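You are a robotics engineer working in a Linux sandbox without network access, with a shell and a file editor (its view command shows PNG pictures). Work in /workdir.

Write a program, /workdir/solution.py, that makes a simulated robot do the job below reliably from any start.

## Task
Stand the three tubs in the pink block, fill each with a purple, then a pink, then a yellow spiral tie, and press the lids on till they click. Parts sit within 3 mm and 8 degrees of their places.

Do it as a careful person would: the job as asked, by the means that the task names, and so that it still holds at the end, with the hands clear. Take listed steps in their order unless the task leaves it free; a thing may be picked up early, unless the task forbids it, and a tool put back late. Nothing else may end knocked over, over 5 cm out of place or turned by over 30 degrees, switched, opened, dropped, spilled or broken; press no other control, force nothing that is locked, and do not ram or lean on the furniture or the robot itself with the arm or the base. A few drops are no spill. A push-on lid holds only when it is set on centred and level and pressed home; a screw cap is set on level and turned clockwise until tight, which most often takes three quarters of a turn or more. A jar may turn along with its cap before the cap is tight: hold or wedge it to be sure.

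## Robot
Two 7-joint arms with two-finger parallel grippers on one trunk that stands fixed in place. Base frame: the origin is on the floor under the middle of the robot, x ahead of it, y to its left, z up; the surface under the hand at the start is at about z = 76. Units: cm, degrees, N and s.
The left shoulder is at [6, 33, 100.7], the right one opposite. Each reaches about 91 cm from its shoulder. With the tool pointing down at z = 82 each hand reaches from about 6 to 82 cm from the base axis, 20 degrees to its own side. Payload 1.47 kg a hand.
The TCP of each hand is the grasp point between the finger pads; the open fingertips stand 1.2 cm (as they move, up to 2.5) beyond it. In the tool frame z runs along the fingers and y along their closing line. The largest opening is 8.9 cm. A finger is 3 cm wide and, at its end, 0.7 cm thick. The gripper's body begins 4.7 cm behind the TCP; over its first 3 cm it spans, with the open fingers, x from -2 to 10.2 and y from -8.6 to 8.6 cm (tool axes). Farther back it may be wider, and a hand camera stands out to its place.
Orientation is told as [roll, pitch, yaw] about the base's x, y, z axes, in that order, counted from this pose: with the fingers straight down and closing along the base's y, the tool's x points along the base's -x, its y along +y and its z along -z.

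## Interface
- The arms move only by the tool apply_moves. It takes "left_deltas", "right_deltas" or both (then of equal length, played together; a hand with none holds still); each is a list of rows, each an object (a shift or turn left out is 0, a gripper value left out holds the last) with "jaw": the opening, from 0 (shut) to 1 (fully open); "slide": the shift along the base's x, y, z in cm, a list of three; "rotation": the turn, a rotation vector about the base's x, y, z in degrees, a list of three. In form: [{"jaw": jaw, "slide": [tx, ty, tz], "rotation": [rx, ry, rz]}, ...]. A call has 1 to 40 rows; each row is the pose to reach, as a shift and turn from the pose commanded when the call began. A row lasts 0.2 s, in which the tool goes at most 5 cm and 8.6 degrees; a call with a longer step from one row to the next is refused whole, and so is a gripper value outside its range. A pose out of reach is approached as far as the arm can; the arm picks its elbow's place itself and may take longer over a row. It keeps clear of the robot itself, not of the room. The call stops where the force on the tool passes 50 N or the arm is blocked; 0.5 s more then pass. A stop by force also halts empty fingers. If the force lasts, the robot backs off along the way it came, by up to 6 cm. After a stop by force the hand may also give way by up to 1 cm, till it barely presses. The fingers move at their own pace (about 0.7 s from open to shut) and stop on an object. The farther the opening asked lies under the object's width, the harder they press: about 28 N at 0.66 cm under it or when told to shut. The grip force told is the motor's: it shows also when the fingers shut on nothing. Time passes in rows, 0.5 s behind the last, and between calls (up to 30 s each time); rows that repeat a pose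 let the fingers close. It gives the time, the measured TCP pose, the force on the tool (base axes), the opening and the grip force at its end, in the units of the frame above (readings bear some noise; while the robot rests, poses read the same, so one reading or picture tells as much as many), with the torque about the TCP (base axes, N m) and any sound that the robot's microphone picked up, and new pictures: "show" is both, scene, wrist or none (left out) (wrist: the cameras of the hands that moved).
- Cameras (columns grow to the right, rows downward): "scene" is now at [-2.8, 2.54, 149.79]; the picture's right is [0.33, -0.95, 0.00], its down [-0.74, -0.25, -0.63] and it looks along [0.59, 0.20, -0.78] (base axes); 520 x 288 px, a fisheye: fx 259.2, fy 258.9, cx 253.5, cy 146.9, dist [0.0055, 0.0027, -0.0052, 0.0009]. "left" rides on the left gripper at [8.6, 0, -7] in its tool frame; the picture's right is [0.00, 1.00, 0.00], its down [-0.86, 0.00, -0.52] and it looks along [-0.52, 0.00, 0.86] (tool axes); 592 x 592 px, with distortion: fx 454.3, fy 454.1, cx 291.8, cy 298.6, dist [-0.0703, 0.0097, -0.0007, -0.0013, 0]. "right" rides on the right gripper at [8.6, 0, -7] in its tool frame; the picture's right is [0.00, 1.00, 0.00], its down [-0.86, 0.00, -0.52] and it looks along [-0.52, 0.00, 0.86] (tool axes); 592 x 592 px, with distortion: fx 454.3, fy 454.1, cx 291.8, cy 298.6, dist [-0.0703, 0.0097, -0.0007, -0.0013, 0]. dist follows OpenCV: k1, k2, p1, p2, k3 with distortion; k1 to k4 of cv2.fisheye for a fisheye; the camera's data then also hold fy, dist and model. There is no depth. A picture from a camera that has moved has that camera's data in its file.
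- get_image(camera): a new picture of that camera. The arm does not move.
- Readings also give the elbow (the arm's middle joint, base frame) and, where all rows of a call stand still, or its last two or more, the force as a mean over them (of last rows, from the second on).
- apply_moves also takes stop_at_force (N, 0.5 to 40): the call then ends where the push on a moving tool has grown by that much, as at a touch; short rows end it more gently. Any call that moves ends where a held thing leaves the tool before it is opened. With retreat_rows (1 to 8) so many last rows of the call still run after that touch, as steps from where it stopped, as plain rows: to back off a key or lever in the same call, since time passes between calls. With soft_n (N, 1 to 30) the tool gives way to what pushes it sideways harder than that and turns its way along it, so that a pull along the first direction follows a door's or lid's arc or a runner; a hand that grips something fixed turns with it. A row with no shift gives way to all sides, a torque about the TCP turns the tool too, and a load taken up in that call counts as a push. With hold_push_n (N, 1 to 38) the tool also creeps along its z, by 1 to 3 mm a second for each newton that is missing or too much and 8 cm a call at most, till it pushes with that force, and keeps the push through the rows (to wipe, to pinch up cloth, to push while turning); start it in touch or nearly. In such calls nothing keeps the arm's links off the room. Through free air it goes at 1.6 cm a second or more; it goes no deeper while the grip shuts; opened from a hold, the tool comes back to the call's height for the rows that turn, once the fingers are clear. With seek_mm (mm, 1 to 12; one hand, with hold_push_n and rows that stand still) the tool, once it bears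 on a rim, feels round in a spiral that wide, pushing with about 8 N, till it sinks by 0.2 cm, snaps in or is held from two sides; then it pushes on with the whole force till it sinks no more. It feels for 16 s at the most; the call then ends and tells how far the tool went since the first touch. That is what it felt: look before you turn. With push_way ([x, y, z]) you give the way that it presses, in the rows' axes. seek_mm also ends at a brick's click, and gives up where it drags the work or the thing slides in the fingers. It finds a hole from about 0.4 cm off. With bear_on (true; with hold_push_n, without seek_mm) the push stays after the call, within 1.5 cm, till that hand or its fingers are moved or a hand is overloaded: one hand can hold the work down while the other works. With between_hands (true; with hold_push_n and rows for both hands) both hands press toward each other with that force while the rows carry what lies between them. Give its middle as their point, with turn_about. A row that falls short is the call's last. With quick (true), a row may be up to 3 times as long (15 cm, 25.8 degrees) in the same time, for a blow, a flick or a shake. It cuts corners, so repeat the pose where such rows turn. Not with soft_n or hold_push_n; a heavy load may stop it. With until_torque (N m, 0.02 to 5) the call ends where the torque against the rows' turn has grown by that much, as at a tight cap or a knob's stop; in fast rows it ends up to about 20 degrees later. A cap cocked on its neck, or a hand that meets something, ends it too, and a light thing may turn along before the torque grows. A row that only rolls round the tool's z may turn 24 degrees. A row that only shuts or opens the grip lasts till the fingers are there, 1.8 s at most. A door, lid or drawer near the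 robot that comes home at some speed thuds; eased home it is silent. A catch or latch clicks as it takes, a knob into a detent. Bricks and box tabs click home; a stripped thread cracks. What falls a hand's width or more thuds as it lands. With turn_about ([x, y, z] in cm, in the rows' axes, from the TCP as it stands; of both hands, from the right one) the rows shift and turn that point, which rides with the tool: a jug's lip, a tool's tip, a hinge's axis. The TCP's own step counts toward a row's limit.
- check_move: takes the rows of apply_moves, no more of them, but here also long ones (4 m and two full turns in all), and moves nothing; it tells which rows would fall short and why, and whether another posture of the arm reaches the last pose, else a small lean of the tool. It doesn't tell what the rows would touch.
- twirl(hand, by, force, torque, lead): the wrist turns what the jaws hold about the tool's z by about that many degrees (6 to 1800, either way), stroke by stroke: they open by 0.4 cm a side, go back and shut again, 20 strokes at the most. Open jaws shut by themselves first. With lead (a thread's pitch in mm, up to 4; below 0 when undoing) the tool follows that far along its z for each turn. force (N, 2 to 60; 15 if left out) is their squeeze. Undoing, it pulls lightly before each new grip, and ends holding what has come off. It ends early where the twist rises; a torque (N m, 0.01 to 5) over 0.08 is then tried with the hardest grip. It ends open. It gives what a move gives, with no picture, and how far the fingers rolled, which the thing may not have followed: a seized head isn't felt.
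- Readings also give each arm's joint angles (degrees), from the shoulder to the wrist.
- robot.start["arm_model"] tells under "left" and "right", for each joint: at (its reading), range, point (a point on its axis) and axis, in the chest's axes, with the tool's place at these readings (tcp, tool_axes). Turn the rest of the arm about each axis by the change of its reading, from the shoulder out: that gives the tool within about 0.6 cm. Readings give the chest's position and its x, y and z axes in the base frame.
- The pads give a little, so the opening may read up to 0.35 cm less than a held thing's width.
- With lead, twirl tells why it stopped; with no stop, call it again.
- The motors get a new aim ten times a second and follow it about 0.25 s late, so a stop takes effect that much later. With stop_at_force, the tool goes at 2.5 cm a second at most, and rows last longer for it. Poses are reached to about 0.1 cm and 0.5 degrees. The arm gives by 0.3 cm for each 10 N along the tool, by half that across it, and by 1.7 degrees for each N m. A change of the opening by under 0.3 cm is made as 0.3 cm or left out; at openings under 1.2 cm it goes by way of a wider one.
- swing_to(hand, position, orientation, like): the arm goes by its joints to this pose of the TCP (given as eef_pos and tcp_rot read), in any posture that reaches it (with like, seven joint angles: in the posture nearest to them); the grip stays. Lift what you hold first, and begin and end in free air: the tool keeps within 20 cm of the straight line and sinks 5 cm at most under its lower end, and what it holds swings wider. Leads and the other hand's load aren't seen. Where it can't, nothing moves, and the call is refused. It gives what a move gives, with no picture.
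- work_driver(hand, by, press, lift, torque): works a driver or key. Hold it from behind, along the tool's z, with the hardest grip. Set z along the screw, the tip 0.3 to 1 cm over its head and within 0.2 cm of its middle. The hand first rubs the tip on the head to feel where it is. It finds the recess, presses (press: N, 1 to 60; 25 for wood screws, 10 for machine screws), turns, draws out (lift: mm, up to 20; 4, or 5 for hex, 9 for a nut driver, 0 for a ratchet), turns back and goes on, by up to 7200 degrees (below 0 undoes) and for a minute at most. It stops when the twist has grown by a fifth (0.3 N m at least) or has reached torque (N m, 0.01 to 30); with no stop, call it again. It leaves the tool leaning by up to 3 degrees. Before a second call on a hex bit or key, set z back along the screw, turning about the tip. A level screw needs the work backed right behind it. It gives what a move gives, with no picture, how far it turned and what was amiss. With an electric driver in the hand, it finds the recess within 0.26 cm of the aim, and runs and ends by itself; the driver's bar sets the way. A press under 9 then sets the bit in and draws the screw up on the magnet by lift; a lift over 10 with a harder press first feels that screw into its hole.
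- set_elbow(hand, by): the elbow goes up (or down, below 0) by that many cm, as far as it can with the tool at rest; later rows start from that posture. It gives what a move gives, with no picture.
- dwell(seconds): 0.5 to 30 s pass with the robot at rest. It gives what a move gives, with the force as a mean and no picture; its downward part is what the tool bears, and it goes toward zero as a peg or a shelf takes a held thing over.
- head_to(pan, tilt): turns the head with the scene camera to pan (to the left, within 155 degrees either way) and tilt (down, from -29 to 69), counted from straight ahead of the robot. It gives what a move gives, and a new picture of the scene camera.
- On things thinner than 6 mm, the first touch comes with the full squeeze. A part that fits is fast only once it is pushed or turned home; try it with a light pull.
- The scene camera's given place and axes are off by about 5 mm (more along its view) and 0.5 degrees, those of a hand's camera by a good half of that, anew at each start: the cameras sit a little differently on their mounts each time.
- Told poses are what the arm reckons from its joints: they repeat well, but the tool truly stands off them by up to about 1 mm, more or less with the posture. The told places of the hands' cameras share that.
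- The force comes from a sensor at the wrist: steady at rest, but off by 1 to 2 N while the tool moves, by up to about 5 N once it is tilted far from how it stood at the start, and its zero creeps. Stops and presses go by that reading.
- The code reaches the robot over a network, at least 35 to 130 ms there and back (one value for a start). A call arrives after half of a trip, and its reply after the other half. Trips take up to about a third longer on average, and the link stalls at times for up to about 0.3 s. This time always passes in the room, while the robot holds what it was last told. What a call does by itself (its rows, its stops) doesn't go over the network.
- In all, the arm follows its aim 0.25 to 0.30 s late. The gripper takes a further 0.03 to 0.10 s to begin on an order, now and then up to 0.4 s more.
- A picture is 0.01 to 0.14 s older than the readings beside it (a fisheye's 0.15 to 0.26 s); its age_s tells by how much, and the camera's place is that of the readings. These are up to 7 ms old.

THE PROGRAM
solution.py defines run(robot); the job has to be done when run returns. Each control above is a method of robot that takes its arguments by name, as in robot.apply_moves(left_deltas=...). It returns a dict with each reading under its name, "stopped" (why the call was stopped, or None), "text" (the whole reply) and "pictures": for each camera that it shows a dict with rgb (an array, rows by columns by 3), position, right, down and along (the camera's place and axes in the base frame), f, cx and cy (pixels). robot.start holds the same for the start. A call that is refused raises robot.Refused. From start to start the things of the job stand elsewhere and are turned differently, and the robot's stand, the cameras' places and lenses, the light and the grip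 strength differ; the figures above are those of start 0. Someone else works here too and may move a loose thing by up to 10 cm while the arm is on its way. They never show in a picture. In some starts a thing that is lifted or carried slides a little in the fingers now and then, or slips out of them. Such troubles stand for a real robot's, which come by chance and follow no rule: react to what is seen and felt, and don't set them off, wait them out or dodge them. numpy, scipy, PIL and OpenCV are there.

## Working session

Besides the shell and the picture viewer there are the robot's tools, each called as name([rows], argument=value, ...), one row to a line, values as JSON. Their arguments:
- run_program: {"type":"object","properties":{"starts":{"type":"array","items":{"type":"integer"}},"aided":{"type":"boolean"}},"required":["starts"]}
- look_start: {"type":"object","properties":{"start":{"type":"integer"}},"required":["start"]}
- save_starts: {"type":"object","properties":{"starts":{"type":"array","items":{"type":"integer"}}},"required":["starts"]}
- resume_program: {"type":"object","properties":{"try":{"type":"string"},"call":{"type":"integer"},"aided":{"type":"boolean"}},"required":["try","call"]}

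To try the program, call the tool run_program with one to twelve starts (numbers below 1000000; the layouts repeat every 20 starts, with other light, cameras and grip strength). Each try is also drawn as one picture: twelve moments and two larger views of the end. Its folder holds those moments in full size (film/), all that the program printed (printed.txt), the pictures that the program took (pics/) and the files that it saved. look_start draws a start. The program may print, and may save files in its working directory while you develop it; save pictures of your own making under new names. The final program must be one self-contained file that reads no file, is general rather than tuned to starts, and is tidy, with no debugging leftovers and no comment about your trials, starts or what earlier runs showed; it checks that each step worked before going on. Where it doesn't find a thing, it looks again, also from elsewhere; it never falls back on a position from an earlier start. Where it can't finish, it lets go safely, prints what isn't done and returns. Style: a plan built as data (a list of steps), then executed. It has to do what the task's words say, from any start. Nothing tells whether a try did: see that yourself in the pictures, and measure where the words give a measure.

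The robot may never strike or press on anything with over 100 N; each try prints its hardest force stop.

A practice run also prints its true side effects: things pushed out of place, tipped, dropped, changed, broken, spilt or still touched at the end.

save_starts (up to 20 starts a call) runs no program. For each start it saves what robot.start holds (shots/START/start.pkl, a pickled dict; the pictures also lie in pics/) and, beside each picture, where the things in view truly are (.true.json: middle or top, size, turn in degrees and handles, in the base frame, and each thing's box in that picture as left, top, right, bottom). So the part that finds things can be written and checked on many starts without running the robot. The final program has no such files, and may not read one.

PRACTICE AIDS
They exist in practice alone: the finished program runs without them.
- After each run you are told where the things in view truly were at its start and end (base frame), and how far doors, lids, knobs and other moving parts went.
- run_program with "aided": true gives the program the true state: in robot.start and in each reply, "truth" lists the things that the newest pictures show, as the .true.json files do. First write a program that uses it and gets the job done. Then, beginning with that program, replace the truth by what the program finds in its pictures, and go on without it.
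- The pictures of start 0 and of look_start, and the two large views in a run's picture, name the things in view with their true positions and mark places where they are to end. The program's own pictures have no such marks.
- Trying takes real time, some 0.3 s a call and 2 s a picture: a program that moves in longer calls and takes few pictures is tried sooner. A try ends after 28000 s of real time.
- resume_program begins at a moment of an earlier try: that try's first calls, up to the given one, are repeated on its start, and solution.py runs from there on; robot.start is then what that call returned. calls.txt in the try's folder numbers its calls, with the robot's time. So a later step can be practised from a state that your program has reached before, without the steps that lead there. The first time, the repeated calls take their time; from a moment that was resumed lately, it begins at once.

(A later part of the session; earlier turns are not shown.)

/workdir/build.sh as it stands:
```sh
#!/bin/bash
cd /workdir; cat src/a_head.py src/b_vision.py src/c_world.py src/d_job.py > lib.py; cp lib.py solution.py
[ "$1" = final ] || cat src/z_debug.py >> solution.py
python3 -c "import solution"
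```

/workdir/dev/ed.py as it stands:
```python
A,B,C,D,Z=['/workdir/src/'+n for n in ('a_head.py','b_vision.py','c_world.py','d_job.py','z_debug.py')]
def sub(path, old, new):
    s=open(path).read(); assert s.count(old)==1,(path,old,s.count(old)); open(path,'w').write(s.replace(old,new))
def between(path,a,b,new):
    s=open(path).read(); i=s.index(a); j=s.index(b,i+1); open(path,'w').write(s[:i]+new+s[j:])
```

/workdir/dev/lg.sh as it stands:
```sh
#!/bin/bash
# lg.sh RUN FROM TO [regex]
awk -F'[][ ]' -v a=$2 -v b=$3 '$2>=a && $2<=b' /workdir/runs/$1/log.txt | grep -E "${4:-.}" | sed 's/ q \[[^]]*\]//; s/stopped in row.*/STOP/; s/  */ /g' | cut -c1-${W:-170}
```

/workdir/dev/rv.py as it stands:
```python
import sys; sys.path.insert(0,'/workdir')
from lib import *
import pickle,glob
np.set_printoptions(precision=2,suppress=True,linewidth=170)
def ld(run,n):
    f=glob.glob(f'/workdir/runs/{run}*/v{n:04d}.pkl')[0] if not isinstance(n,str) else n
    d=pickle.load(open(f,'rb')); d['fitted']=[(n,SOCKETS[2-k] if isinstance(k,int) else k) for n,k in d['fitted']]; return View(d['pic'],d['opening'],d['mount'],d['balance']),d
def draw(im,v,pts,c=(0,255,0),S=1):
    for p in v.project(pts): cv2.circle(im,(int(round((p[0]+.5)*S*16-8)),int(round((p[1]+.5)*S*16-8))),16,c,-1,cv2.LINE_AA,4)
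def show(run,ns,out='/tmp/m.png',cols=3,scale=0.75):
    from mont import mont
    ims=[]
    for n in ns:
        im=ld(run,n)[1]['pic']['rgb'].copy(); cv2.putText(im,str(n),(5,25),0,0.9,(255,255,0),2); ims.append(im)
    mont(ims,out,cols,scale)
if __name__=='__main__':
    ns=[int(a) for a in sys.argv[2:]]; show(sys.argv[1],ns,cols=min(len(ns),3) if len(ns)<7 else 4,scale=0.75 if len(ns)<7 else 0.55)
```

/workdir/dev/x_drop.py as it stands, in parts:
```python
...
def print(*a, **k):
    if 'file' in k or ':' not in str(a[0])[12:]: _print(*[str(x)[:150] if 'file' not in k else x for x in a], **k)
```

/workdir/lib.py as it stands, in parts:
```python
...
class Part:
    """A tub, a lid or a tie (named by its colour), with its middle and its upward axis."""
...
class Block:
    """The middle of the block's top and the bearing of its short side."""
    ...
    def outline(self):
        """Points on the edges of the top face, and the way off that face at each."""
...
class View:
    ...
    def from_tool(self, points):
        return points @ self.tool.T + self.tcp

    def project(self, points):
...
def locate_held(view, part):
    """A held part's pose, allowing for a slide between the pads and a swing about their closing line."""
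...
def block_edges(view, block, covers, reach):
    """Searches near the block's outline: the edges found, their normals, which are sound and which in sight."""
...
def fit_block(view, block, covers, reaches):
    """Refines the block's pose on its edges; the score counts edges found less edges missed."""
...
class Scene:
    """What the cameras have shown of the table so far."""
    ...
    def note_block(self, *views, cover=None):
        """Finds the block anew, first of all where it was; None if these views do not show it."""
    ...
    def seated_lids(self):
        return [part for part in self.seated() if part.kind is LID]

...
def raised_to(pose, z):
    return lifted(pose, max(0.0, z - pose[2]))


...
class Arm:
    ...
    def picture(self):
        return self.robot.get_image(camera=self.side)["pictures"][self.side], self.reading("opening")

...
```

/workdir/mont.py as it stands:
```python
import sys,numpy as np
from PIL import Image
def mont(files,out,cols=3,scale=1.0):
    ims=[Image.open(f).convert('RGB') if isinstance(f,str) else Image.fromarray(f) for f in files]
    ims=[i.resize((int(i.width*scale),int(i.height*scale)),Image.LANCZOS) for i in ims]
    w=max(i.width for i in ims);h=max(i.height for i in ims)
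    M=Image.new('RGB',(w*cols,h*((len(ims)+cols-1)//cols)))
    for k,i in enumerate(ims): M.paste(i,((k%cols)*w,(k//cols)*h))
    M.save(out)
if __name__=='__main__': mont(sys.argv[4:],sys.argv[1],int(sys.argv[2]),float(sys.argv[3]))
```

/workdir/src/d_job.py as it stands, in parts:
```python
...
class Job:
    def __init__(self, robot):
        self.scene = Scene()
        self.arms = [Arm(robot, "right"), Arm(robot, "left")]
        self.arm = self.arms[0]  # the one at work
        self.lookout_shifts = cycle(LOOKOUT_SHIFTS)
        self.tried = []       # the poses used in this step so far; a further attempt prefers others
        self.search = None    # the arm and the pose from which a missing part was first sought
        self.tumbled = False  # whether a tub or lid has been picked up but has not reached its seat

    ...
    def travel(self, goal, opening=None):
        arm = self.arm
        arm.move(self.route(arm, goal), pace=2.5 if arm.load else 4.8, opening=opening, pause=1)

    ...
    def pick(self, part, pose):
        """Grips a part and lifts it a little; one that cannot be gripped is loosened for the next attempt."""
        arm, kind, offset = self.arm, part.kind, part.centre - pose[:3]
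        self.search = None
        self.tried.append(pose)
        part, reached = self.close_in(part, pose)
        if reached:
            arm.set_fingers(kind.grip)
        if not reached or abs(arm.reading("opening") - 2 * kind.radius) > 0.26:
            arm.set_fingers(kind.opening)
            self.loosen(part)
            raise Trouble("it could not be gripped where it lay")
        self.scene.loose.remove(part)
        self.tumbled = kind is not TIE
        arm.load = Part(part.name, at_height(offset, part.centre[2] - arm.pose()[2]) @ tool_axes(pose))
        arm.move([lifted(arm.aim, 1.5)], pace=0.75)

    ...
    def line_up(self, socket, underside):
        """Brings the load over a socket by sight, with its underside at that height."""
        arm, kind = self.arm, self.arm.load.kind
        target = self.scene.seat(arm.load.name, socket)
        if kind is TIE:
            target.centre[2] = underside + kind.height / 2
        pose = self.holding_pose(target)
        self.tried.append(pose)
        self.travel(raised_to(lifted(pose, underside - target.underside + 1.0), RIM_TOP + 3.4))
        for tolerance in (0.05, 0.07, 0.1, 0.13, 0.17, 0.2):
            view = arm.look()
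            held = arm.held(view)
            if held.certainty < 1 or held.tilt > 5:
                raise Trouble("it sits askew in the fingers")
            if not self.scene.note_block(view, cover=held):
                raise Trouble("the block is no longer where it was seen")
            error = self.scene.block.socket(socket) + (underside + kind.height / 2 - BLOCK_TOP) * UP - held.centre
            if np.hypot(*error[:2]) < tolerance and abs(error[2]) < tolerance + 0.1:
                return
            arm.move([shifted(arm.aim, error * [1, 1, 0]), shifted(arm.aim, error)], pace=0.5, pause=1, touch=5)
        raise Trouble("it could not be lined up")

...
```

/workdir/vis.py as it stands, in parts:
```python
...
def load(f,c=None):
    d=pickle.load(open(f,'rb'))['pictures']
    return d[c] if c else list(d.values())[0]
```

```bash
cd /workdir; W=200 dev/lg.sh 029_start270 640 733 'note_block|!! line|held' | cut -c1-150; W=200 dev/lg.sh 029_start270 0 200 'push'; W=200 dev/lg.sh 029_start252 0 230 'push'; cat > /tmp/b.py <<'E'
import sys,re; sys.path.insert(0,'/workdir/dev')
from rv import *
from mont import mont
run=sys.argv[1]; ns=[int(m[1]) for l in open(f'/workdir/runs/{run}/log.txt') if (m:=re.match(r'\[(\d+) \S+ !! line_up the block',l))]+[int(a) for a in sys.argv[2:]]
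ims=[]
for n in ns:
    v,d=ld(run,n); sc=Scene(); sc.block=Block(**d['block']); sc.fitted=d['fitted']
    held=locate_held(v,Part(d['load']['name'],v.from_tool(d['load']['centre']),axis=-v.tool[:,2])); cov=sc.seated_lids()+[held]
    b=fit_block(v,sc.block,cov,(4,2)); found,across,used,vis=block_edges(v,b,cov,2)
    gap=np.sum((v.project(b.outline()[0])-found)*across,1); good=used&(np.abs(gap)<1)
    print(n,b,vis.sum(),used.sum(),good.sum())
    im=v.picture['rgb'].copy(); P=b.outline()[0]
    for sel,c in ((good,(0,200,0)),(used&~good,(0,0,255)),(vis&~used,(0,0,0))):
        for p in v.project(P[sel]): cv2.circle(im,(int(p[0]),int(p[1])),2,c,-1)
    ims.append(im)
mont(ims,'/tmp/m.png',len(ims),0.9)
E
python3 /tmp/b.py 029_start270
```

```text
[661 1044.7] locate_held -> <lid [61.5 28.86 82.16] s0.81 t0.9 err[-0. -0.04 0.16] ttilt 0>
[661 1044.7] note_block -> None
[661 1044.7] !! line_up the block is no longer where it was seen
[664 1047.7] note_block -> <block [59.42 21.42 78.06] -15.8 s0.19>
[687 1088.8] locate_held -> <lid [61.36 28.84 82.16] s0.79 t0.5 err[0.06 0.04 0.16] ttilt 1>
[687 1088.8] note_block -> None
[687 1088.8] !! line_up the block is no longer where it was seen
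[690 1091.6] note_block -> <block [59.44 21.43 78.07] -15.8 s0.18>
[713 1131.9] locate_held -> <lid [61.46 28.83 82.09] s0.79 t0.8 err[0.06 0.03 0.09] ttilt 1>
[713 1131.9] note_block -> <block [59.41 21.38 78.09] -15.8 s0.10>
[715 1134.2] locate_held -> <lid [61.58 28.91 81.11] s0.82 t1.0 err[-0.02 0.01 0.11] ttilt 1>
[715 1134.2] note_block -> <block [59.41 21.37 78.11] -15.8 s0.10>
[719 1139.9] note_block -> <block [59.42 21.43 78.1 ] -15.8 s0.19>
[729 1155.1] note_block -> <block [59.45 21.45 78.1 ] -15.9 s0.19>
[64 110.3] push -> 0.01
[111 189.0] push -> -0.03
[166 280.7] push -> -0.00
[100 172.1] push -> -0.01
[159 265.5] push -> 0.02
[210 347.8] push -> 0.05
661 Block(top=array([59.47, 21.4 , 78.  ]), yaw=np.float64(-15.783216739665116), score=0.0) 32 25 6
687 Block(top=array([59.42, 21.42, 78.  ]), yaw=np.float64(-15.764409030748629), score=0.0) 28 11 5
```

View /tmp/m.png

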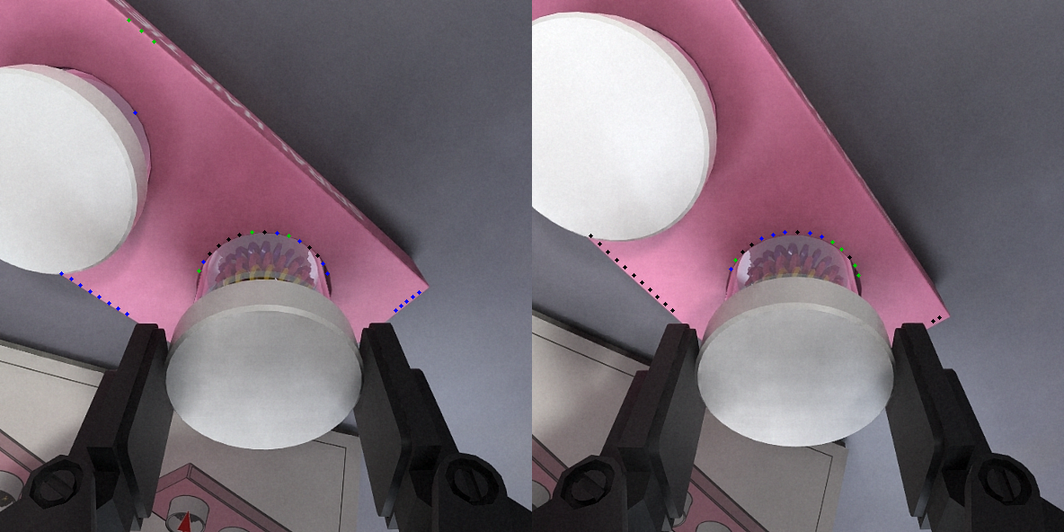

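```bash
cd /workdir; python3 - <<'E'
import sys; sys.path.insert(0,'dev')
from ed import *
sub(D,"""        self.tried.append(pose)
        self.travel(raised_to(""","""        self.travel(raised_to(""")
sub(D,"""            if not self.scene.note_block(view, cover=held):
""","""            if not self.scene.note_block(view, cover=held):
                self.tried.append(pose)
""")
sub(D,"""        self.tried = []       # the poses used in this step so far; a further attempt prefers others
""","""        self.tried = []       # poses from earlier attempts at this step; the next attempt prefers others
""")
E
./build.sh; python3 - <<'E'
import glob,re,numpy as np,collections
R=collections.defaultdict(list)
for run in sorted(glob.glob('/workdir/runs/0*')):
    k=int(run.split('/')[-1][:3])
    if k<14 or k==29: continue
    try: L=open(run+'/log.txt').read().split('\n')
    except: continue
    held=None;byaw=0
    for l in L:
        m=re.match(r'\[(\d+) \S+ +mv \w \d+ \[[^]]*\] \[([^]]*)\]',l)
        if m: yaw=float(m[2].split(',')[2]); held=None
        m=re.match(r'\[(\d+) \S+ locate_held -> <(\w+)',l)
        if m: held=m[2]
        m=re.match(r'\[(\d+) \S+ note_block -> (?:<block \[[^]]*\] (\S+) s([-\d.]+)|None)',l)
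        if m:
            if m[2]: byaw=float(m[2])
            if held: R[held if held in('tub','lid') else 'tie',int(abs(yaw-byaw)//15*15)].append(float(m[3] or -1))
for k in sorted(R): a=np.array(R[k]); print(k,len(a),'none',(a<0).sum(),np.percentile(a[a>0],[0,10,50]).round(2) if (a>0).any() else '')
E
```

```text
('lid', 0) 210 none 0 [0.09 0.11 0.14]
('lid', 15) 9 none 0 [0.09 0.1  0.15]
('tie', 0) 592 none 0 [0.15 0.18 0.21]
('tie', 15) 19 none 0 [0.13 0.16 0.25]
('tub', 0) 460 none 7 [0.06 0.16 0.21]
('tub', 15) 12 none 0 [0.15 0.15 0.2 ]
```

```bash
cd /workdir; grep -l "line_up the block" runs/0{14,15,16,18,19,20,21,22,23,24,25,26,27,28}*/log.txt | while read f; do echo $f $(grep "line_up the block" $f | cut -d' ' -f1 | tr '\n' ' '); done; ./build.sh final; awk 'length>120' lib.py; python3 - <<'E'
import ast,re
s=open('/workdir/solution.py').read(); t=ast.parse(s)
names=set()
for n in ast.walk(t):
    if isinstance(n,(ast.FunctionDef,ast.ClassDef)): names.add(n.name)
    if isinstance(n,(ast.Import,ast.ImportFrom)): names|={a.asname or a.name for a in n.names}
for n in t.body:
    if isinstance(n,ast.Assign): names|={x.id for x in ast.walk(n.targets[0]) if isinstance(x,ast.Name)}
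print('unused',[n for n in names if len(re.findall(r'\b'+n+r'\b',s))<2])
for f in ast.walk(t):
    if isinstance(f,ast.FunctionDef):
        st={x.id for x in ast.walk(f) if isinstance(x,ast.Name) and isinstance(x.ctx,ast.Store)}|{a.arg for a in f.args.args}
        ld={x.id for x in ast.walk(f) if isinstance(x,ast.Name) and isinstance(x.ctx,ast.Load)}
        if st-ld-{'_','self'}: print(f.name,st-ld)
print(len(s.split('\n')), re.findall(r'truth|open\(|pickle|start \d|print\(',s))
E
cp -r src src_v6
```

```text
runs/014_start204/log.txt [111 [179 [212
runs/022_start216/log.txt [98 [182 [221
runs/024_start230/log.txt [108
unused []
1515 ['print(', 'print(']
```

run_program(starts=[400,401,402,403,404,405,406,407,408,409,410,411])

```text
start 400: the program ran to its end; ended at 543 s after 343 calls; force stops 0; side effects: none; picture: runs/030_start400/film.png
truly, at the start (base frame, cm): counter display block middle [59.4, 19.1, 77.0], turned -92.0 degrees; tie tub middle [47.0, 29.5, 77.8], turned 99.0 degrees; spiral hair tie middle [50.4, 50.8, 76.9], turned 92.0 degrees; spiral hair tie middle [53.3, -6.6, 76.9], turned 116.0 degrees; tie tub middle [50.6, 18.9, 77.8], turned -98.0 degrees; spiral hair tie middle [44.4, -13.1, 76.9], turned 139.0 degrees; spiral hair tie middle [55.4, -13.1, 76.9], turned 173.0 degrees; tie tub middle [48.9, 11.6, 77.8], turned -90.0 degrees; spiral hair tie middle [49.9, -17.1, 76.9], turned -164.0 degrees; spiral hair tie middle [46.5, -6.6, 76.9], turned -147.0 degrees; tub lid middle [37.4, 38.6, 76.6], turned 0.0 degrees; tub lid middle [34.2, 20.7, 76.6], turned -170.0 degrees; tub lid middle [35.5, 7.9, 76.6], turned -168.0 degrees; second spiral tie basin middle [49.9, -11.3, 79.0], turned -81.0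 degrees; first spiral tie basin middle [47.9, 56.1, 79.0], turned -88.0 degrees; leaflet middle [79.0, 13.0, 89.3], turned -100.0 degrees
truly, at the end (base frame, cm): counter display block middle [59.4, 19.1, 77.0], turned -92.0 degrees; tie tub middle [59.7, 26.9, 78.4], turned 98.0 degrees; spiral hair tie middle [59.5, 19.1, 77.5], turned -31.0 degrees; tie tub middle [59.5, 19.1, 78.4], turned -95.0 degrees; tub lid middle [59.7, 26.9, 80.0], turned -17.0 degrees; tub lid middle [59.5, 19.1, 80.0], turned -169.0 degrees; tub lid middle [59.2, 11.2, 80.1], turned -166.0 degrees; first spiral tie basin middle [47.9, 56.1, 79.0], turned -88.0 degrees
put a purple tie in the left tub: it is no longer where it was seen
All three tubs are filled and closed.

start 401: the program ran to its end; ended at 579 s after 347 calls; force stops 0; side effects: none; picture: runs/030_start401/film.png
truly, at the start (base frame, cm): counter display block middle [55.7, 14.2, 77.0], turned -88.0 degrees; tie tub middle [40.5, 28.8, 77.8], turned 19.0 degrees; spiral hair tie middle [48.3, 40.0, 76.9], turned 91.0 degrees; spiral hair tie middle [47.2, -8.3, 76.9], turned 104.0 degrees; spiral hair tie middle [47.1, 51.0, 76.9], turned 125.0 degrees; tie tub middle [45.1, 15.3, 77.8], turned -45.0 degrees; spiral hair tie middle [37.1, -12.7, 76.9], turned 127.0 degrees; spiral hair tie middle [41.6, 41.5, 76.9], turned 148.0 degrees; spiral hair tie middle [47.9, -15.1, 76.9], turned 161.0 degrees; tie tub middle [71.8, -12.3, 77.8], turned 10.0 degrees; spiral hair tie middle [51.7, 46.0, 76.9], turned 171.0 degrees; spiral hair tie middle [41.7, -17.8, 76.9], turned -176.0 degrees; spiral hair tie middle [40.5, -6.8, 76.9], turned -159.0 degrees; tub lid middle [31.0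, 27.4, 76.6], turned -69.0 degrees; tub lid middle [30.8, 13.8, 76.6], turned 75.0 degrees; tub lid middle [34.7, 5.7, 76.6], turned -85.0 degrees
truly, at the end (base frame, cm): counter display block middle [55.7, 14.1, 77.0], turned -88.0 degrees; tie tub middle [55.4, 21.8, 78.4], turned -19.0 degrees; spiral hair tie middle [55.8, 14.2, 77.5], turned -25.0 degrees; tie tub middle [55.7, 14.1, 78.4], turned -45.0 degrees; spiral hair tie middle [56.0, 6.3, 77.5], turned 126.0 degrees; tie tub middle [56.0, 6.3, 78.4], turned -180.0 degrees; tub lid middle [55.4, 21.8, 80.0], turned -69.0 degrees; tub lid middle [55.7, 14.1, 80.0], turned 73.0 degrees; tub lid middle [56.0, 6.3, 80.0], turned -70.0 degrees; spiral hair tie middle [40.9, 48.2, 76.9], turned 91.0 degrees; first spiral tie basin middle [45.9, 45.3, 79.0], turned -89.0 degrees
stand a tub in the right socket: the right hand fell short
All three tubs are filled and closed.

start 402: the program ran to its end; ended at 548 s after 346 calls; force stops 0; side effects: none; picture: runs/030_start402/film.png
truly, at the start (base frame, cm): counter display block middle [55.1, 15.0, 77.0], turned -98.0 degrees; tie tub middle [41.9, 27.2, 77.8], turned 104.0 degrees; spiral hair tie middle [46.7, 41.3, 76.9], turned 80.0 degrees; spiral hair tie middle [53.3, -8.4, 76.9], turned 113.0 degrees; spiral hair tie middle [47.6, 52.3, 76.9], turned 114.0 degrees; tie tub middle [43.1, 18.9, 77.8], turned -70.0 degrees; spiral hair tie middle [44.1, -14.4, 76.9], turned 136.0 degrees; spiral hair tie middle [40.5, 43.9, 76.9], turned 137.0 degrees; spiral hair tie middle [55.1, -15.0, 76.9], turned 170.0 degrees; tie tub middle [43.1, 7.0, 77.8], turned 121.0 degrees; spiral hair tie middle [51.2, 46.4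, 76.9], turned 160.0 degrees; spiral hair tie middle [49.4, -18.7, 76.9], turned -167.0 degrees; spiral hair tie middle [46.5, -8.1, 76.9], turned -150.0 degrees; tub lid middle [32.5, 24.8, 76.6], turned -134.0 degrees; tub lid middle [32.7, 15.2, 76.6], turned 82.0 degrees; tub lid middle [31.4, 6.2, 76.6], turned -67.0 degrees
truly, at the end (base frame, cm): counter display block middle [55.1, 15.0, 77.0], turned -98.0 degrees; tie tub middle [56.1, 22.7, 78.4], turned 90.0 degrees; spiral hair tie middle [55.1, 15.2, 77.5], turned -35.0 degrees; tie tub middle [55.1, 15.1, 78.4], turned -69.0 degrees; tub lid middle [56.1, 22.7, 80.0], turned -128.0 degrees; tub lid middle [55.1, 15.1, 80.0], turned 84.0 degrees; tub lid middle [54.0, 7.3, 80.0], turned -64.0 degrees; spiral hair tie middle [41.0, 50.7, 76.9], turned 80.0 degrees; first spiral tie basin middle [45.4, 46.9, 79.0], turned -100.0 degrees
All three tubs are filled and closed.

start 403: the program ran to its end; ended at 553 s after 345 calls; force stops 0; side effects: none; picture: runs/030_start403/film.png
truly, at the start (base frame, cm): counter display block middle [52.6, 17.2, 77.0], turned -90.0 degrees; tie tub middle [40.9, 23.6, 77.8], turned -121.0 degrees; spiral hair tie middle [40.5, 43.1, 76.9], turned 73.0 degrees; spiral hair tie middle [51.7, -13.7, 76.9], turned 108.0 degrees; spiral hair tie middle [42.9, 53.9, 76.9], turned 107.0 degrees; tie tub middle [38.5, 13.7, 77.8], turned -149.0 degrees; spiral hair tie middle [41.9, -18.9, 76.9], turned 131.0 degrees; spiral hair tie middle [34.6, 46.5, 76.9], turned 130.0 degrees; spiral hair tie middle [52.9, -20.5, 76.9], turned 165.0 degrees; tie tub middle [38.5, 0.1, 77.8], turned -143.0 degrees; spiral hair tie middle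 [45.6, 47.6, 76.9], turned 153.0 degrees; spiral hair tie middle [46.8, -23.6, 76.9], turned -172.0 degrees; spiral hair tie middle [45.0, -12.8, 76.9], turned -155.0 degrees; tub lid middle [31.9, 27.3, 76.6], turned 108.0 degrees; tub lid middle [27.9, 15.4, 76.6], turned 163.0 degrees; tub lid middle [27.9, 3.8, 76.6], turned 63.0 degrees
truly, at the end (base frame, cm): counter display block middle [52.6, 17.2, 77.0], turned -90.0 degrees; tie tub middle [52.7, 25.0, 78.4], turned -116.0 degrees; spiral hair tie middle [52.7, 17.2, 77.5], turned -24.0 degrees; tie tub middle [52.7, 17.2, 78.4], turned -149.0 degrees; tub lid middle [52.7, 25.0, 80.0], turned 110.0 degrees; tub lid middle [52.7, 17.2, 80.0], turned 163.0 degrees; tub lid middle [52.6, 9.4, 80.0], turned 61.0 degrees; first spiral tie basin middle [39.9, 48.9, 79.0], turned -107.0 degrees; spiral hair tie middle [36.1, 53.2, 76.9], turned 73.0 degrees
All three tubs are filled and closed.

start 404: the program ran to its end; ended at 555 s after 342 calls; force stops 0; side effects: none; picture: runs/030_start404/film.png
truly, at the start (base frame, cm): counter display block middle [54.8, 19.6, 77.0], turned -91.0 degrees; tie tub middle [45.1, 25.3, 77.8], turned 125.0 degrees; spiral hair tie middle [48.1, 42.4, 76.9], turned 88.0 degrees; spiral hair tie middle [49.1, -7.2, 76.9], turned 98.0 degrees; spiral hair tie middle [47.5, 53.4, 76.9], turned 122.0 degrees; tie tub middle [34.1, 14.3, 77.8], turned -64.0 degrees; spiral hair tie middle [38.6, -10.6, 76.9], turned 121.0 degrees; spiral hair tie middle [41.5, 44.1, 76.9], turned 145.0 degrees; spiral hair tie middle [49.2, -14.0, 76.9], turned 155.0 degrees; tie tub middle [42.6, 15.8, 77.8], turned 81.0 degrees; spiral hair tie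 middle [51.8, 48.1, 76.9], turned 168.0 degrees; spiral hair tie middle [42.7, -16.1, 76.9], turned 178.0 degrees; spiral hair tie middle [42.6, -5.1, 76.9], turned -165.0 degrees; tub lid middle [35.8, 25.3, 76.6], turned -54.0 degrees; tub lid middle [26.3, 35.0, 76.6], turned 178.0 degrees; tub lid middle [25.7, 14.7, 76.6], turned 9.0 degrees
truly, at the end (base frame, cm): counter display block middle [54.8, 19.6, 77.0], turned -91.0 degrees; tie tub middle [55.1, 27.5, 78.4], turned 138.0 degrees; spiral hair tie middle [54.9, 19.8, 77.5], turned -25.0 degrees; tie tub middle [54.8, 19.7, 78.4], turned 83.0 degrees; tub lid middle [54.8, 19.7, 80.1], turned -54.0 degrees; tub lid middle [55.1, 27.5, 80.0], turned 165.0 degrees; tub lid middle [54.5, 11.8, 80.0], turned 8.0 degrees; spiral hair tie middle [41.2, 51.0, 76.9], turned 88.0 degrees; first spiral tie basin middle [46.0, 47.8, 79.0], turned -92.0 degrees
stand a tub in the left socket: it is no longer where it was seen
All three tubs are filled and closed.

start 405: the program ran to its end; ended at 622 s after 372 calls; force stops 0; side effects: none; picture: runs/030_start405/film.png
truly, at the start (base frame, cm): counter display block middle [50.9, 15.1, 77.0], turned -91.0 degrees; tie tub middle [40.8, 29.3, 77.8], turned -92.0 degrees; spiral hair tie middle [45.8, -12.4, 76.9], turned 104.0 degrees; spiral hair tie middle [35.9, 53.6, 76.9], turned 135.0 degrees; tie tub middle [38.0, 18.3, 77.8], turned -44.0 degrees; spiral hair tie middle [35.7, -16.8, 76.9], turned 127.0 degrees; spiral hair tie middle [46.5, -19.1, 76.9], turned 161.0 degrees; tie tub middle [36.5, 7.5, 77.8], turned -36.0 degrees; spiral hair tie middle [40.2, -21.9, 76.9], turned -176.0 degrees; spiral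 hair tie middle [39.1, -10.9, 76.9], turned -159.0 degrees; tub lid middle [25.4, 27.3, 76.6], turned -66.0 degrees; tub lid middle [29.3, 18.3, 76.6], turned 2.0 degrees; tub lid middle [27.0, 4.4, 76.6], turned 112.0 degrees; leaflet middle [68.0, 19.7, 89.3], turned -92.0 degrees; second spiral tie basin middle [41.5, -16.2, 79.0], turned -93.0 degrees; first spiral tie basin middle [35.7, 47.8, 79.0], turned -79.0 degrees
truly, at the end (base frame, cm): counter display block middle [51.0, 15.0, 77.0], turned -91.0 degrees; tie tub middle [51.2, 22.8, 78.4], turned -146.0 degrees; spiral hair tie middle [51.0, 15.1, 77.5], turned -29.0 degrees; tie tub middle [51.0, 15.1, 78.4], turned -41.0 degrees; tie tub middle [50.7, 7.2, 78.4], turned -34.0 degrees; tub lid middle [51.2, 22.8, 80.0], turned -62.0 degrees; tub lid middle [51.0, 15.1, 80.0], turned 4.0 degrees; tub lid middle [50.7, 7.2, 80.0], turned 111.0 degrees; first spiral tie basin middle [35.7, 47.8, 79.0], turned -79.0 degrees; spiral hair tie middle [30.2, 49.8, 76.9], turned 101.0 degrees
put a purple tie in the right tub: it slipped out of the fingers
put a pink tie in the left tub: it could not be gripped where it lay
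All three tubs are filled and closed.

start 406: the program ran to its end; ended at 582 s after 363 calls; force stops 0; side effects: none; picture: runs/030_start406/film.png
truly, at the start (base frame, cm): counter display block middle [58.0, 11.9, 77.0], turned -91.0 degrees; tie tub middle [48.8, 12.2, 77.8], turned -101.0 degrees; spiral hair tie middle [54.2, 41.4, 76.9], turned 94.0 degrees; spiral hair tie middle [45.9, -17.1, 76.9], turned 103.0 degrees; tie tub middle [60.1, -7.7, 77.8], turned 11.0 degrees; spiral hair tie middle [35.7, -21.4, 76.9], turned 126.0 degrees; spiral hair tie middle [47.5, 42.4, 76.9], turned 151.0 degrees; spiral hair tie middle [46.4, -23.9, 76.9], turned 160.0 degrees; tie tub middle [43.1, -1.4, 77.8], turned -57.0 degrees; spiral hair tie middle [57.3, 47.5, 76.9], turned 174.0 degrees; spiral hair tie middle [40.1, -26.5, 76.9], turned -177.0 degrees; spiral hair tie middle [39.2, -15.5, 76.9], turned -160.0 degrees; tub lid middle [34.1, 23.6, 76.6], turned -30.0 degrees; tub lid middle [47.0, 21.6, 76.6], turned 89.0 degrees; tub lid middle [37.3, 10.6, 76.6], turned 155.0 degrees; second spiral tie basin middle [41.5, -20.9, 79.0], turned -94.0 degrees
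truly, at the end (base frame, cm): counter display block middle [58.0, 11.9, 77.0], turned -91.0 degrees; tie tub middle [58.1, 19.7, 78.4], turned -102.0 degrees; spiral hair tie middle [57.8, 11.9, 77.5], turned -18.0 degrees; tie tub middle [57.9, 11.9, 78.4], turned -88.0 degrees; tub lid middle [58.1, 19.7, 80.0], turned -29.0 degrees; tub lid middle [57.9, 11.9, 80.0], turned 91.0 degrees; tub lid middle [57.9, 4.0, 80.0], turned 157.0 degrees; first spiral tie basin middle [51.5, 46.5, 79.0], turned -86.0 degrees
put a pink tie in the right tub: it is no longer where it was seen
All three tubs are filled and closed.

start 407: the program ran to its end; ended at 587 s after 353 calls; force stops 0; side effects: none; picture: runs/030_start407/film.png
truly, at the start (base frame, cm): counter display block middle [58.1, 17.9, 77.0], turned -84.0 degrees; tie tub middle [45.2, 28.2, 77.8], turned 40.0 degrees; spiral hair tie middle [48.6, 43.3, 76.9], turned 77.0 degrees; spiral hair tie middle [53.3, -13.4, 76.9], turned 106.0 degrees; spiral hair tie middle [50.1, 54.2, 76.9], turned 111.0 degrees; tie tub middle [48.1, 15.9, 77.8], turned -105.0 degrees; spiral hair tie middle [43.4, -18.2, 76.9], turned 129.0 degrees; spiral hair tie middle [42.5, 46.2, 76.9], turned 134.0 degrees; spiral hair tie middle [54.2, -20.1, 76.9], turned 163.0 degrees; tie tub middle [66.1, -3.7, 77.8], turned 39.0 degrees; spiral hair tie middle [48.1, -23.1, 76.9], turned -174.0 degrees; spiral hair tie middle [46.6, -12.2, 76.9], turned -157.0 degrees; tub lid middle [37.3, 19.6, 76.6], turned 145.0 degrees; tub lid middle [46.4, 4.8, 76.6], turned 84.0 degrees; tub lid middle [37.2, 8.6, 76.6], turned -23.0 degrees; second spiral tie basin middle [49.1, -17.4, 79.0], turned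 -91.0 degrees
truly, at the end (base frame, cm): counter display block middle [58.1, 17.9, 77.0], turned -84.0 degrees; tie tub middle [57.4, 25.7, 78.4], turned 39.0 degrees; spiral hair tie middle [58.2, 18.0, 77.5], turned -19.0 degrees; tie tub middle [58.2, 18.0, 78.4], turned -108.0 degrees; tie tub middle [59.1, 10.1, 78.4], turned 36.0 degrees; tub lid middle [57.4, 25.7, 80.1], turned 143.0 degrees; tub lid middle [59.1, 10.1, 80.0], turned 84.0 degrees; tub lid middle [58.2, 18.0, 80.0], turned -24.0 degrees; spiral hair tie middle [43.4, 53.0, 76.9], turned 77.0 degrees; first spiral tie basin middle [47.6, 49.0, 79.0], turned -103.0 degrees
All three tubs are filled and closed.

start 408: the program ran to its end; ended at 580 s after 346 calls; force stops 0; side effects: none; picture: runs/030_start408/film.png
truly, at the start (base frame, cm): counter display block middle [52.9, 15.1, 77.0], turned 81.0 degrees; tie tub middle [33.3, 18.7, 77.8], turned -70.0 degrees; spiral hair tie middle [39.6, -11.8, 76.9], turned 106.0 degrees; tie tub middle [41.9, 27.2, 77.8], turned 132.0 degrees; spiral hair tie middle [29.7, -16.7, 76.9], turned 129.0 degrees; spiral hair tie middle [40.6, -18.6, 76.9], turned 163.0 degrees; tie tub middle [41.0, 12.1, 77.8], turned -106.0 degrees; spiral hair tie middle [34.5, -21.6, 76.9], turned -174.0 degrees; spiral hair tie middle [32.9, -10.7, 76.9], turned -157.0 degrees; tub lid middle [26.8, 28.3, 76.6], turned 114.0 degrees; tub lid middle [29.2, 1.8, 76.6], turned -112.0 degrees; tub lid middle [53.9, -7.3, 76.6], turned -104.0 degrees; second spiral tie basin middle [35.4, -15.9, 79.0], turned -91.0 degrees; leaflet middle [76.6, 15.2, 89.3], turned -77.0 degrees; first spiral tie basin middle [43.4, 48.2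, 79.0], turned -77.0 degrees
truly, at the end (base frame, cm): counter display block middle [52.9, 15.1, 77.0], turned 81.0 degrees; tie tub middle [53.0, 15.2, 78.4], turned -67.0 degrees; spiral hair tie middle [53.0, 15.3, 77.5], turned -28.0 degrees; tie tub middle [54.3, 22.8, 78.4], turned 130.0 degrees; tub lid middle [54.3, 22.8, 80.1], turned 114.0 degrees; tub lid middle [53.0, 15.2, 80.0], turned -92.0 degrees; tub lid middle [51.6, 7.4, 80.0], turned -90.0 degrees; first spiral tie basin middle [43.4, 48.2, 79.0], turned -77.0 degrees
All three tubs are filled and closed.

start 409: the program ran to its end; ended at 574 s after 360 calls; force stops 0; side effects: none; picture: runs/030_start409/film.png
truly, at the start (base frame, cm): counter display block middle [48.8, 13.5, 77.0], turned -90.0 degrees; tie tub middle [36.8, 25.3, 77.8], turned -178.0 degrees; spiral hair tie middle [38.6, 43.2, 76.9], turned 59.0 degrees; spiral hair tie middle [39.9, -9.6, 76.9], turned 106.0 degrees; tie tub middle [39.1, 16.3, 77.8], turned -78.0 degrees; spiral hair tie middle [30.0, -14.5, 76.9], turned 129.0 degrees; spiral hair tie middle [33.7, 47.9, 76.9], turned 116.0 degrees; spiral hair tie middle [40.9, -16.4, 76.9], turned 163.0 degrees; tie tub middle [53.4, -5.5, 77.8], turned -102.0 degrees; spiral hair tie middle [44.6, 46.4, 76.9], turned 139.0 degrees; spiral hair tie middle [34.8, -19.4, 76.9], turned -174.0 degrees; spiral hair tie middle [33.2, -8.4, 76.9], turned -157.0 degrees; tub lid middle [27.1, 24.9, 76.6], turned -1.0 degrees; tub lid middle [29.4, 17.1, 76.6], turned -90.0 degrees; tub lid middle [34.6, 4.2, 76.6], turned -106.0 degrees; second spiral tie basin middle [35.8, -13.7, 79.0], turned -91.0 degrees
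truly, at the end (base frame, cm): counter display block middle [48.9, 13.4, 77.0], turned -90.0 degrees; tie tub middle [48.8, 21.2, 78.4], turned -180.0 degrees; spiral hair tie middle [48.9, 13.5, 77.5], turned -25.0 degrees; tie tub middle [48.9, 13.5, 78.4], turned -76.0 degrees; tie tub middle [49.0, 5.6, 78.4], turned -102.0 degrees; spiral hair tie middle [48.7, 21.3, 77.5], turned 51.0 degrees; tub lid middle [48.8, 21.2, 80.0], turned -3.0 degrees; tub lid middle [48.9, 13.5, 80.0], turned -80.0 degrees; tub lid middle [48.9, 5.6, 80.1], turned -161.0 degrees; first spiral tie basin middle [39.4, 48.9, 79.0], turned -121.0 degrees
put a purple tie in the left tub: it could not be gripped where it lay
All three tubs are filled and closed.

start 410: the program ran to its end; ended at 541 s after 342 calls; force stops 0; side effects: none; picture: runs/030_start410/film.png
truly, at the start (base frame, cm): counter display block middle [59.4, 21.5, 77.0], turned -106.0 degrees; tie tub middle [41.9, 16.1, 77.8], turned -122.0 degrees; spiral hair tie middle [43.7, 48.1, 76.9], turned 99.0 degrees; spiral hair tie middle [43.8, -4.7, 76.9], turned 105.0 degrees; spiral hair tie middle [41.0, 58.8, 76.9], turned 133.0 degrees; tie tub middle [63.4, 41.3, 77.8], turned 23.0 degrees; spiral hair tie middle [33.8, -9.3, 76.9], turned 128.0 degrees; spiral hair tie middle [44.6, -11.5, 76.9], turned 162.0 degrees; tie tub middle [61.5, 1.6, 77.8], turned 108.0 degrees; spiral hair tie middle [46.3, 54.4, 76.9], turned 179.0 degrees; spiral hair tie middle [38.4, -14.3, 76.9], turned -175.0 degrees; spiral hair tie middle [37.1, -3.4, 76.9], turned -158.0 degrees; tub lid middle [33.7, 28.7, 76.6], turned 115.0 degrees; tub lid middle [46.1, 33.4, 76.6], turned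 -60.0 degrees; tub lid middle [32.6, 9.0, 76.6], turned 149.0 degrees; second spiral tie basin middle [39.5, -8.6, 79.0], turned -92.0 degrees
truly, at the end (base frame, cm): counter display block middle [59.4, 21.5, 77.0], turned -106.0 degrees; tie tub middle [59.4, 21.5, 78.4], turned -108.0 degrees; tie tub middle [61.6, 29.0, 78.4], turned 11.0 degrees; tub lid middle [59.4, 21.5, 80.0], turned 111.0 degrees; tub lid middle [61.6, 28.9, 80.1], turned -95.0 degrees; tub lid middle [57.3, 14.1, 80.0], turned 166.0 degrees; first spiral tie basin middle [40.6, 53.0, 79.0], turned -81.0 degrees; spiral hair tie middle [35.3, 55.1, 76.9], turned 99.0 degrees
All three tubs are filled and closed.

start 411: the program ran to its end; ended at 579 s after 351 calls; force stops 0; side effects: none; picture: runs/030_start411/film.png
truly, at the start (base frame, cm): counter display block middle [53.1, 12.4, 77.0], turned -93.0 degrees; tie tub middle [37.9, 19.2, 77.8], turned -178.0 degrees; spiral hair tie middle [38.8, 38.2, 76.9], turned 95.0 degrees; spiral hair tie middle [39.3, -14.1, 76.9], turned 110.0 degrees; spiral hair tie middle [36.9, 49.1, 76.9], turned 129.0 degrees; tie tub middle [55.0, 35.3, 77.8], turned 134.0 degrees; spiral hair tie middle [29.7, -19.5, 76.9], turned 133.0 degrees; spiral hair tie middle [32.1, 39.1, 76.9], turned 152.0 degrees; spiral hair tie middle [40.7, -20.7, 76.9], turned 167.0 degrees; tie tub middle [42.3, -0.8, 77.8], turned 21.0 degrees; spiral hair tie middle [41.8, 44.4, 76.9], turned 175.0 degrees; spiral hair tie middle [34.7, -24.1, 76.9], turned -170.0 degrees; spiral hair tie middle [32.5, -13.3, 76.9], turned -153.0 degrees; tub lid middle [26.5, 22.3, 76.6], turned 141.0 degrees; tub lid middle [25.4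, 13.4, 76.6], turned 104.0 degrees; tub lid middle [33.7, 2.6, 76.6], turned 105.0 degrees
truly, at the end (base frame, cm): counter display block middle [53.1, 12.3, 77.0], turned -93.0 degrees; tie tub middle [53.1, 12.3, 78.4], turned -178.0 degrees; spiral hair tie middle [53.0, 12.3, 77.5], turned -38.0 degrees; tie tub middle [53.5, 20.1, 78.4], turned 117.0 degrees; tub lid middle [53.5, 20.1, 80.0], turned 141.0 degrees; tub lid middle [53.0, 12.3, 80.1], turned 106.0 degrees; tub lid middle [52.6, 4.7, 80.1], turned 105.0 degrees; first spiral tie basin middle [36.1, 43.3, 79.0], turned -85.0 degrees; spiral hair tie middle [30.9, 45.9, 76.9], turned 95.0 degrees
put a pink tie in the right tub: it is no longer where it was seen
All three tubs are filled and closed.
```

```bash
cd /workdir; cp solution.py dev/solution_run030.py; ls runs/030_start401 runs/030_start401/film; ls runs/030_start401/pics | head -30 | tr '\n' ' '; sed -n 16,48p runs/030_start401/calls.txt | cut -c1-210
```

```text
runs/030_start401:
calls.txt
film
film.png
pics
printed.txt
solution.py

runs/030_start401/film:
00_0s.png
01_32s.png
02_67s.png
03_94s.png
04_121s.png
05_158s.png
06_203s.png
07_257s.png
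08_318s.png
09_395s.png
10_487s.png
11_579s.png
000_left.json 000_left.png 000_right.json 000_right.png 000_scene.json 000_scene.png 006_right.json 006_right.png 008_right.json 008_right.png 014_left.json 014_left.png 017_left.json 017_left.png 019_left.json 019_left.png 021_left.json 021_left.png 031_right.json 031_right.png 035_right.json 035_right.png 037_right.json 037_right.png 045_right.json 045_right.png 047_right.json 047_right.png 052_right.json 052_right.png 16 19.3 s get_image
17 20.9 s apply_moves
18 21.0 s get_image
19 31.5 s apply_moves
20 32.4 s apply_moves
21 33.9 s swing_to
22 34.3 s check_move
23 38.5 s apply_moves
24 40.2 s apply_moves
25 41.2 s apply_moves
26 41.3 s get_image
27 42.1 s check_move
28 48.5 s apply_moves
29 48.6 s get_image
30 52.3 s apply_moves
31 52.4 s get_image
32 54.9 s apply_moves
33 56.9 s apply_moves
34 58.0 s apply_moves
35 67.5 s apply_moves
36 68.5 s apply_moves
37 68.6 s get_image
38 71.2 s apply_moves
39 71.3 s get_image
40 75.0 s apply_moves
41 76.2 s apply_moves
42 78.3 s apply_moves
43 78.4 s get_image
44 80.5 s apply_moves
45 83.4 s apply_moves
46 84.8 s apply_moves
47 88.4 s apply_moves
48 89.2 s apply_moves
```

View /workdir/runs/030_start405/film.png

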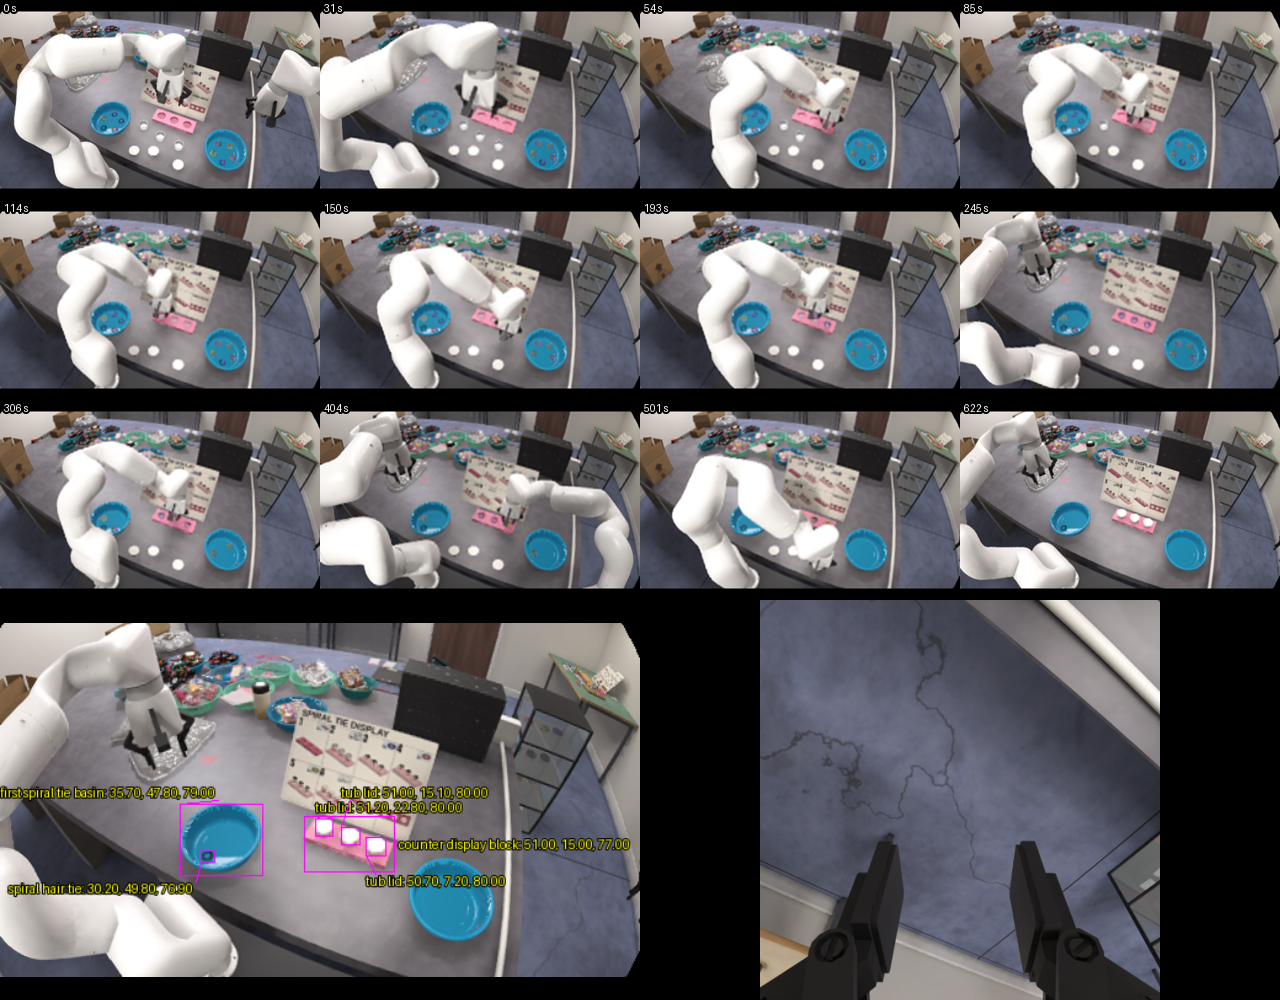

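```bash
cd /workdir; cat > dev/layers.py <<'E'
import sys,glob,json,cv2,numpy as np
rows=[]
for run in sorted(glob.glob(f'/workdir/runs/{sys.argv[1]}_*')):
    crops=[]
    for f in sorted(glob.glob(run+'/pics/*.json')):
        j=json.load(open(f))
        if 'scene' not in f and abs(j['position'][2]-94.24)<0.2:
            crops.append(cv2.resize(cv2.imread(f[:-4]+'png')[180:370,200:390],(72,72),interpolation=cv2.INTER_AREA))
    row=np.hstack((crops+[np.zeros((72,72,3),np.uint8)]*20)[:20]); cv2.putText(row,run[-3:],(1,12),0,0.45,(0,0,0),1); rows.append(row); print(run[-3:],len(crops),end='; ')
cv2.imwrite('/tmp/m.png',np.vstack(rows))
E
python3 dev/layers.py 030
```

```text
400 19; 401 19; 402 18; 403 22; 404 18; 405 19; 406 18; 407 19; 408 19; 409 18; 410 18; 411 18; 
```

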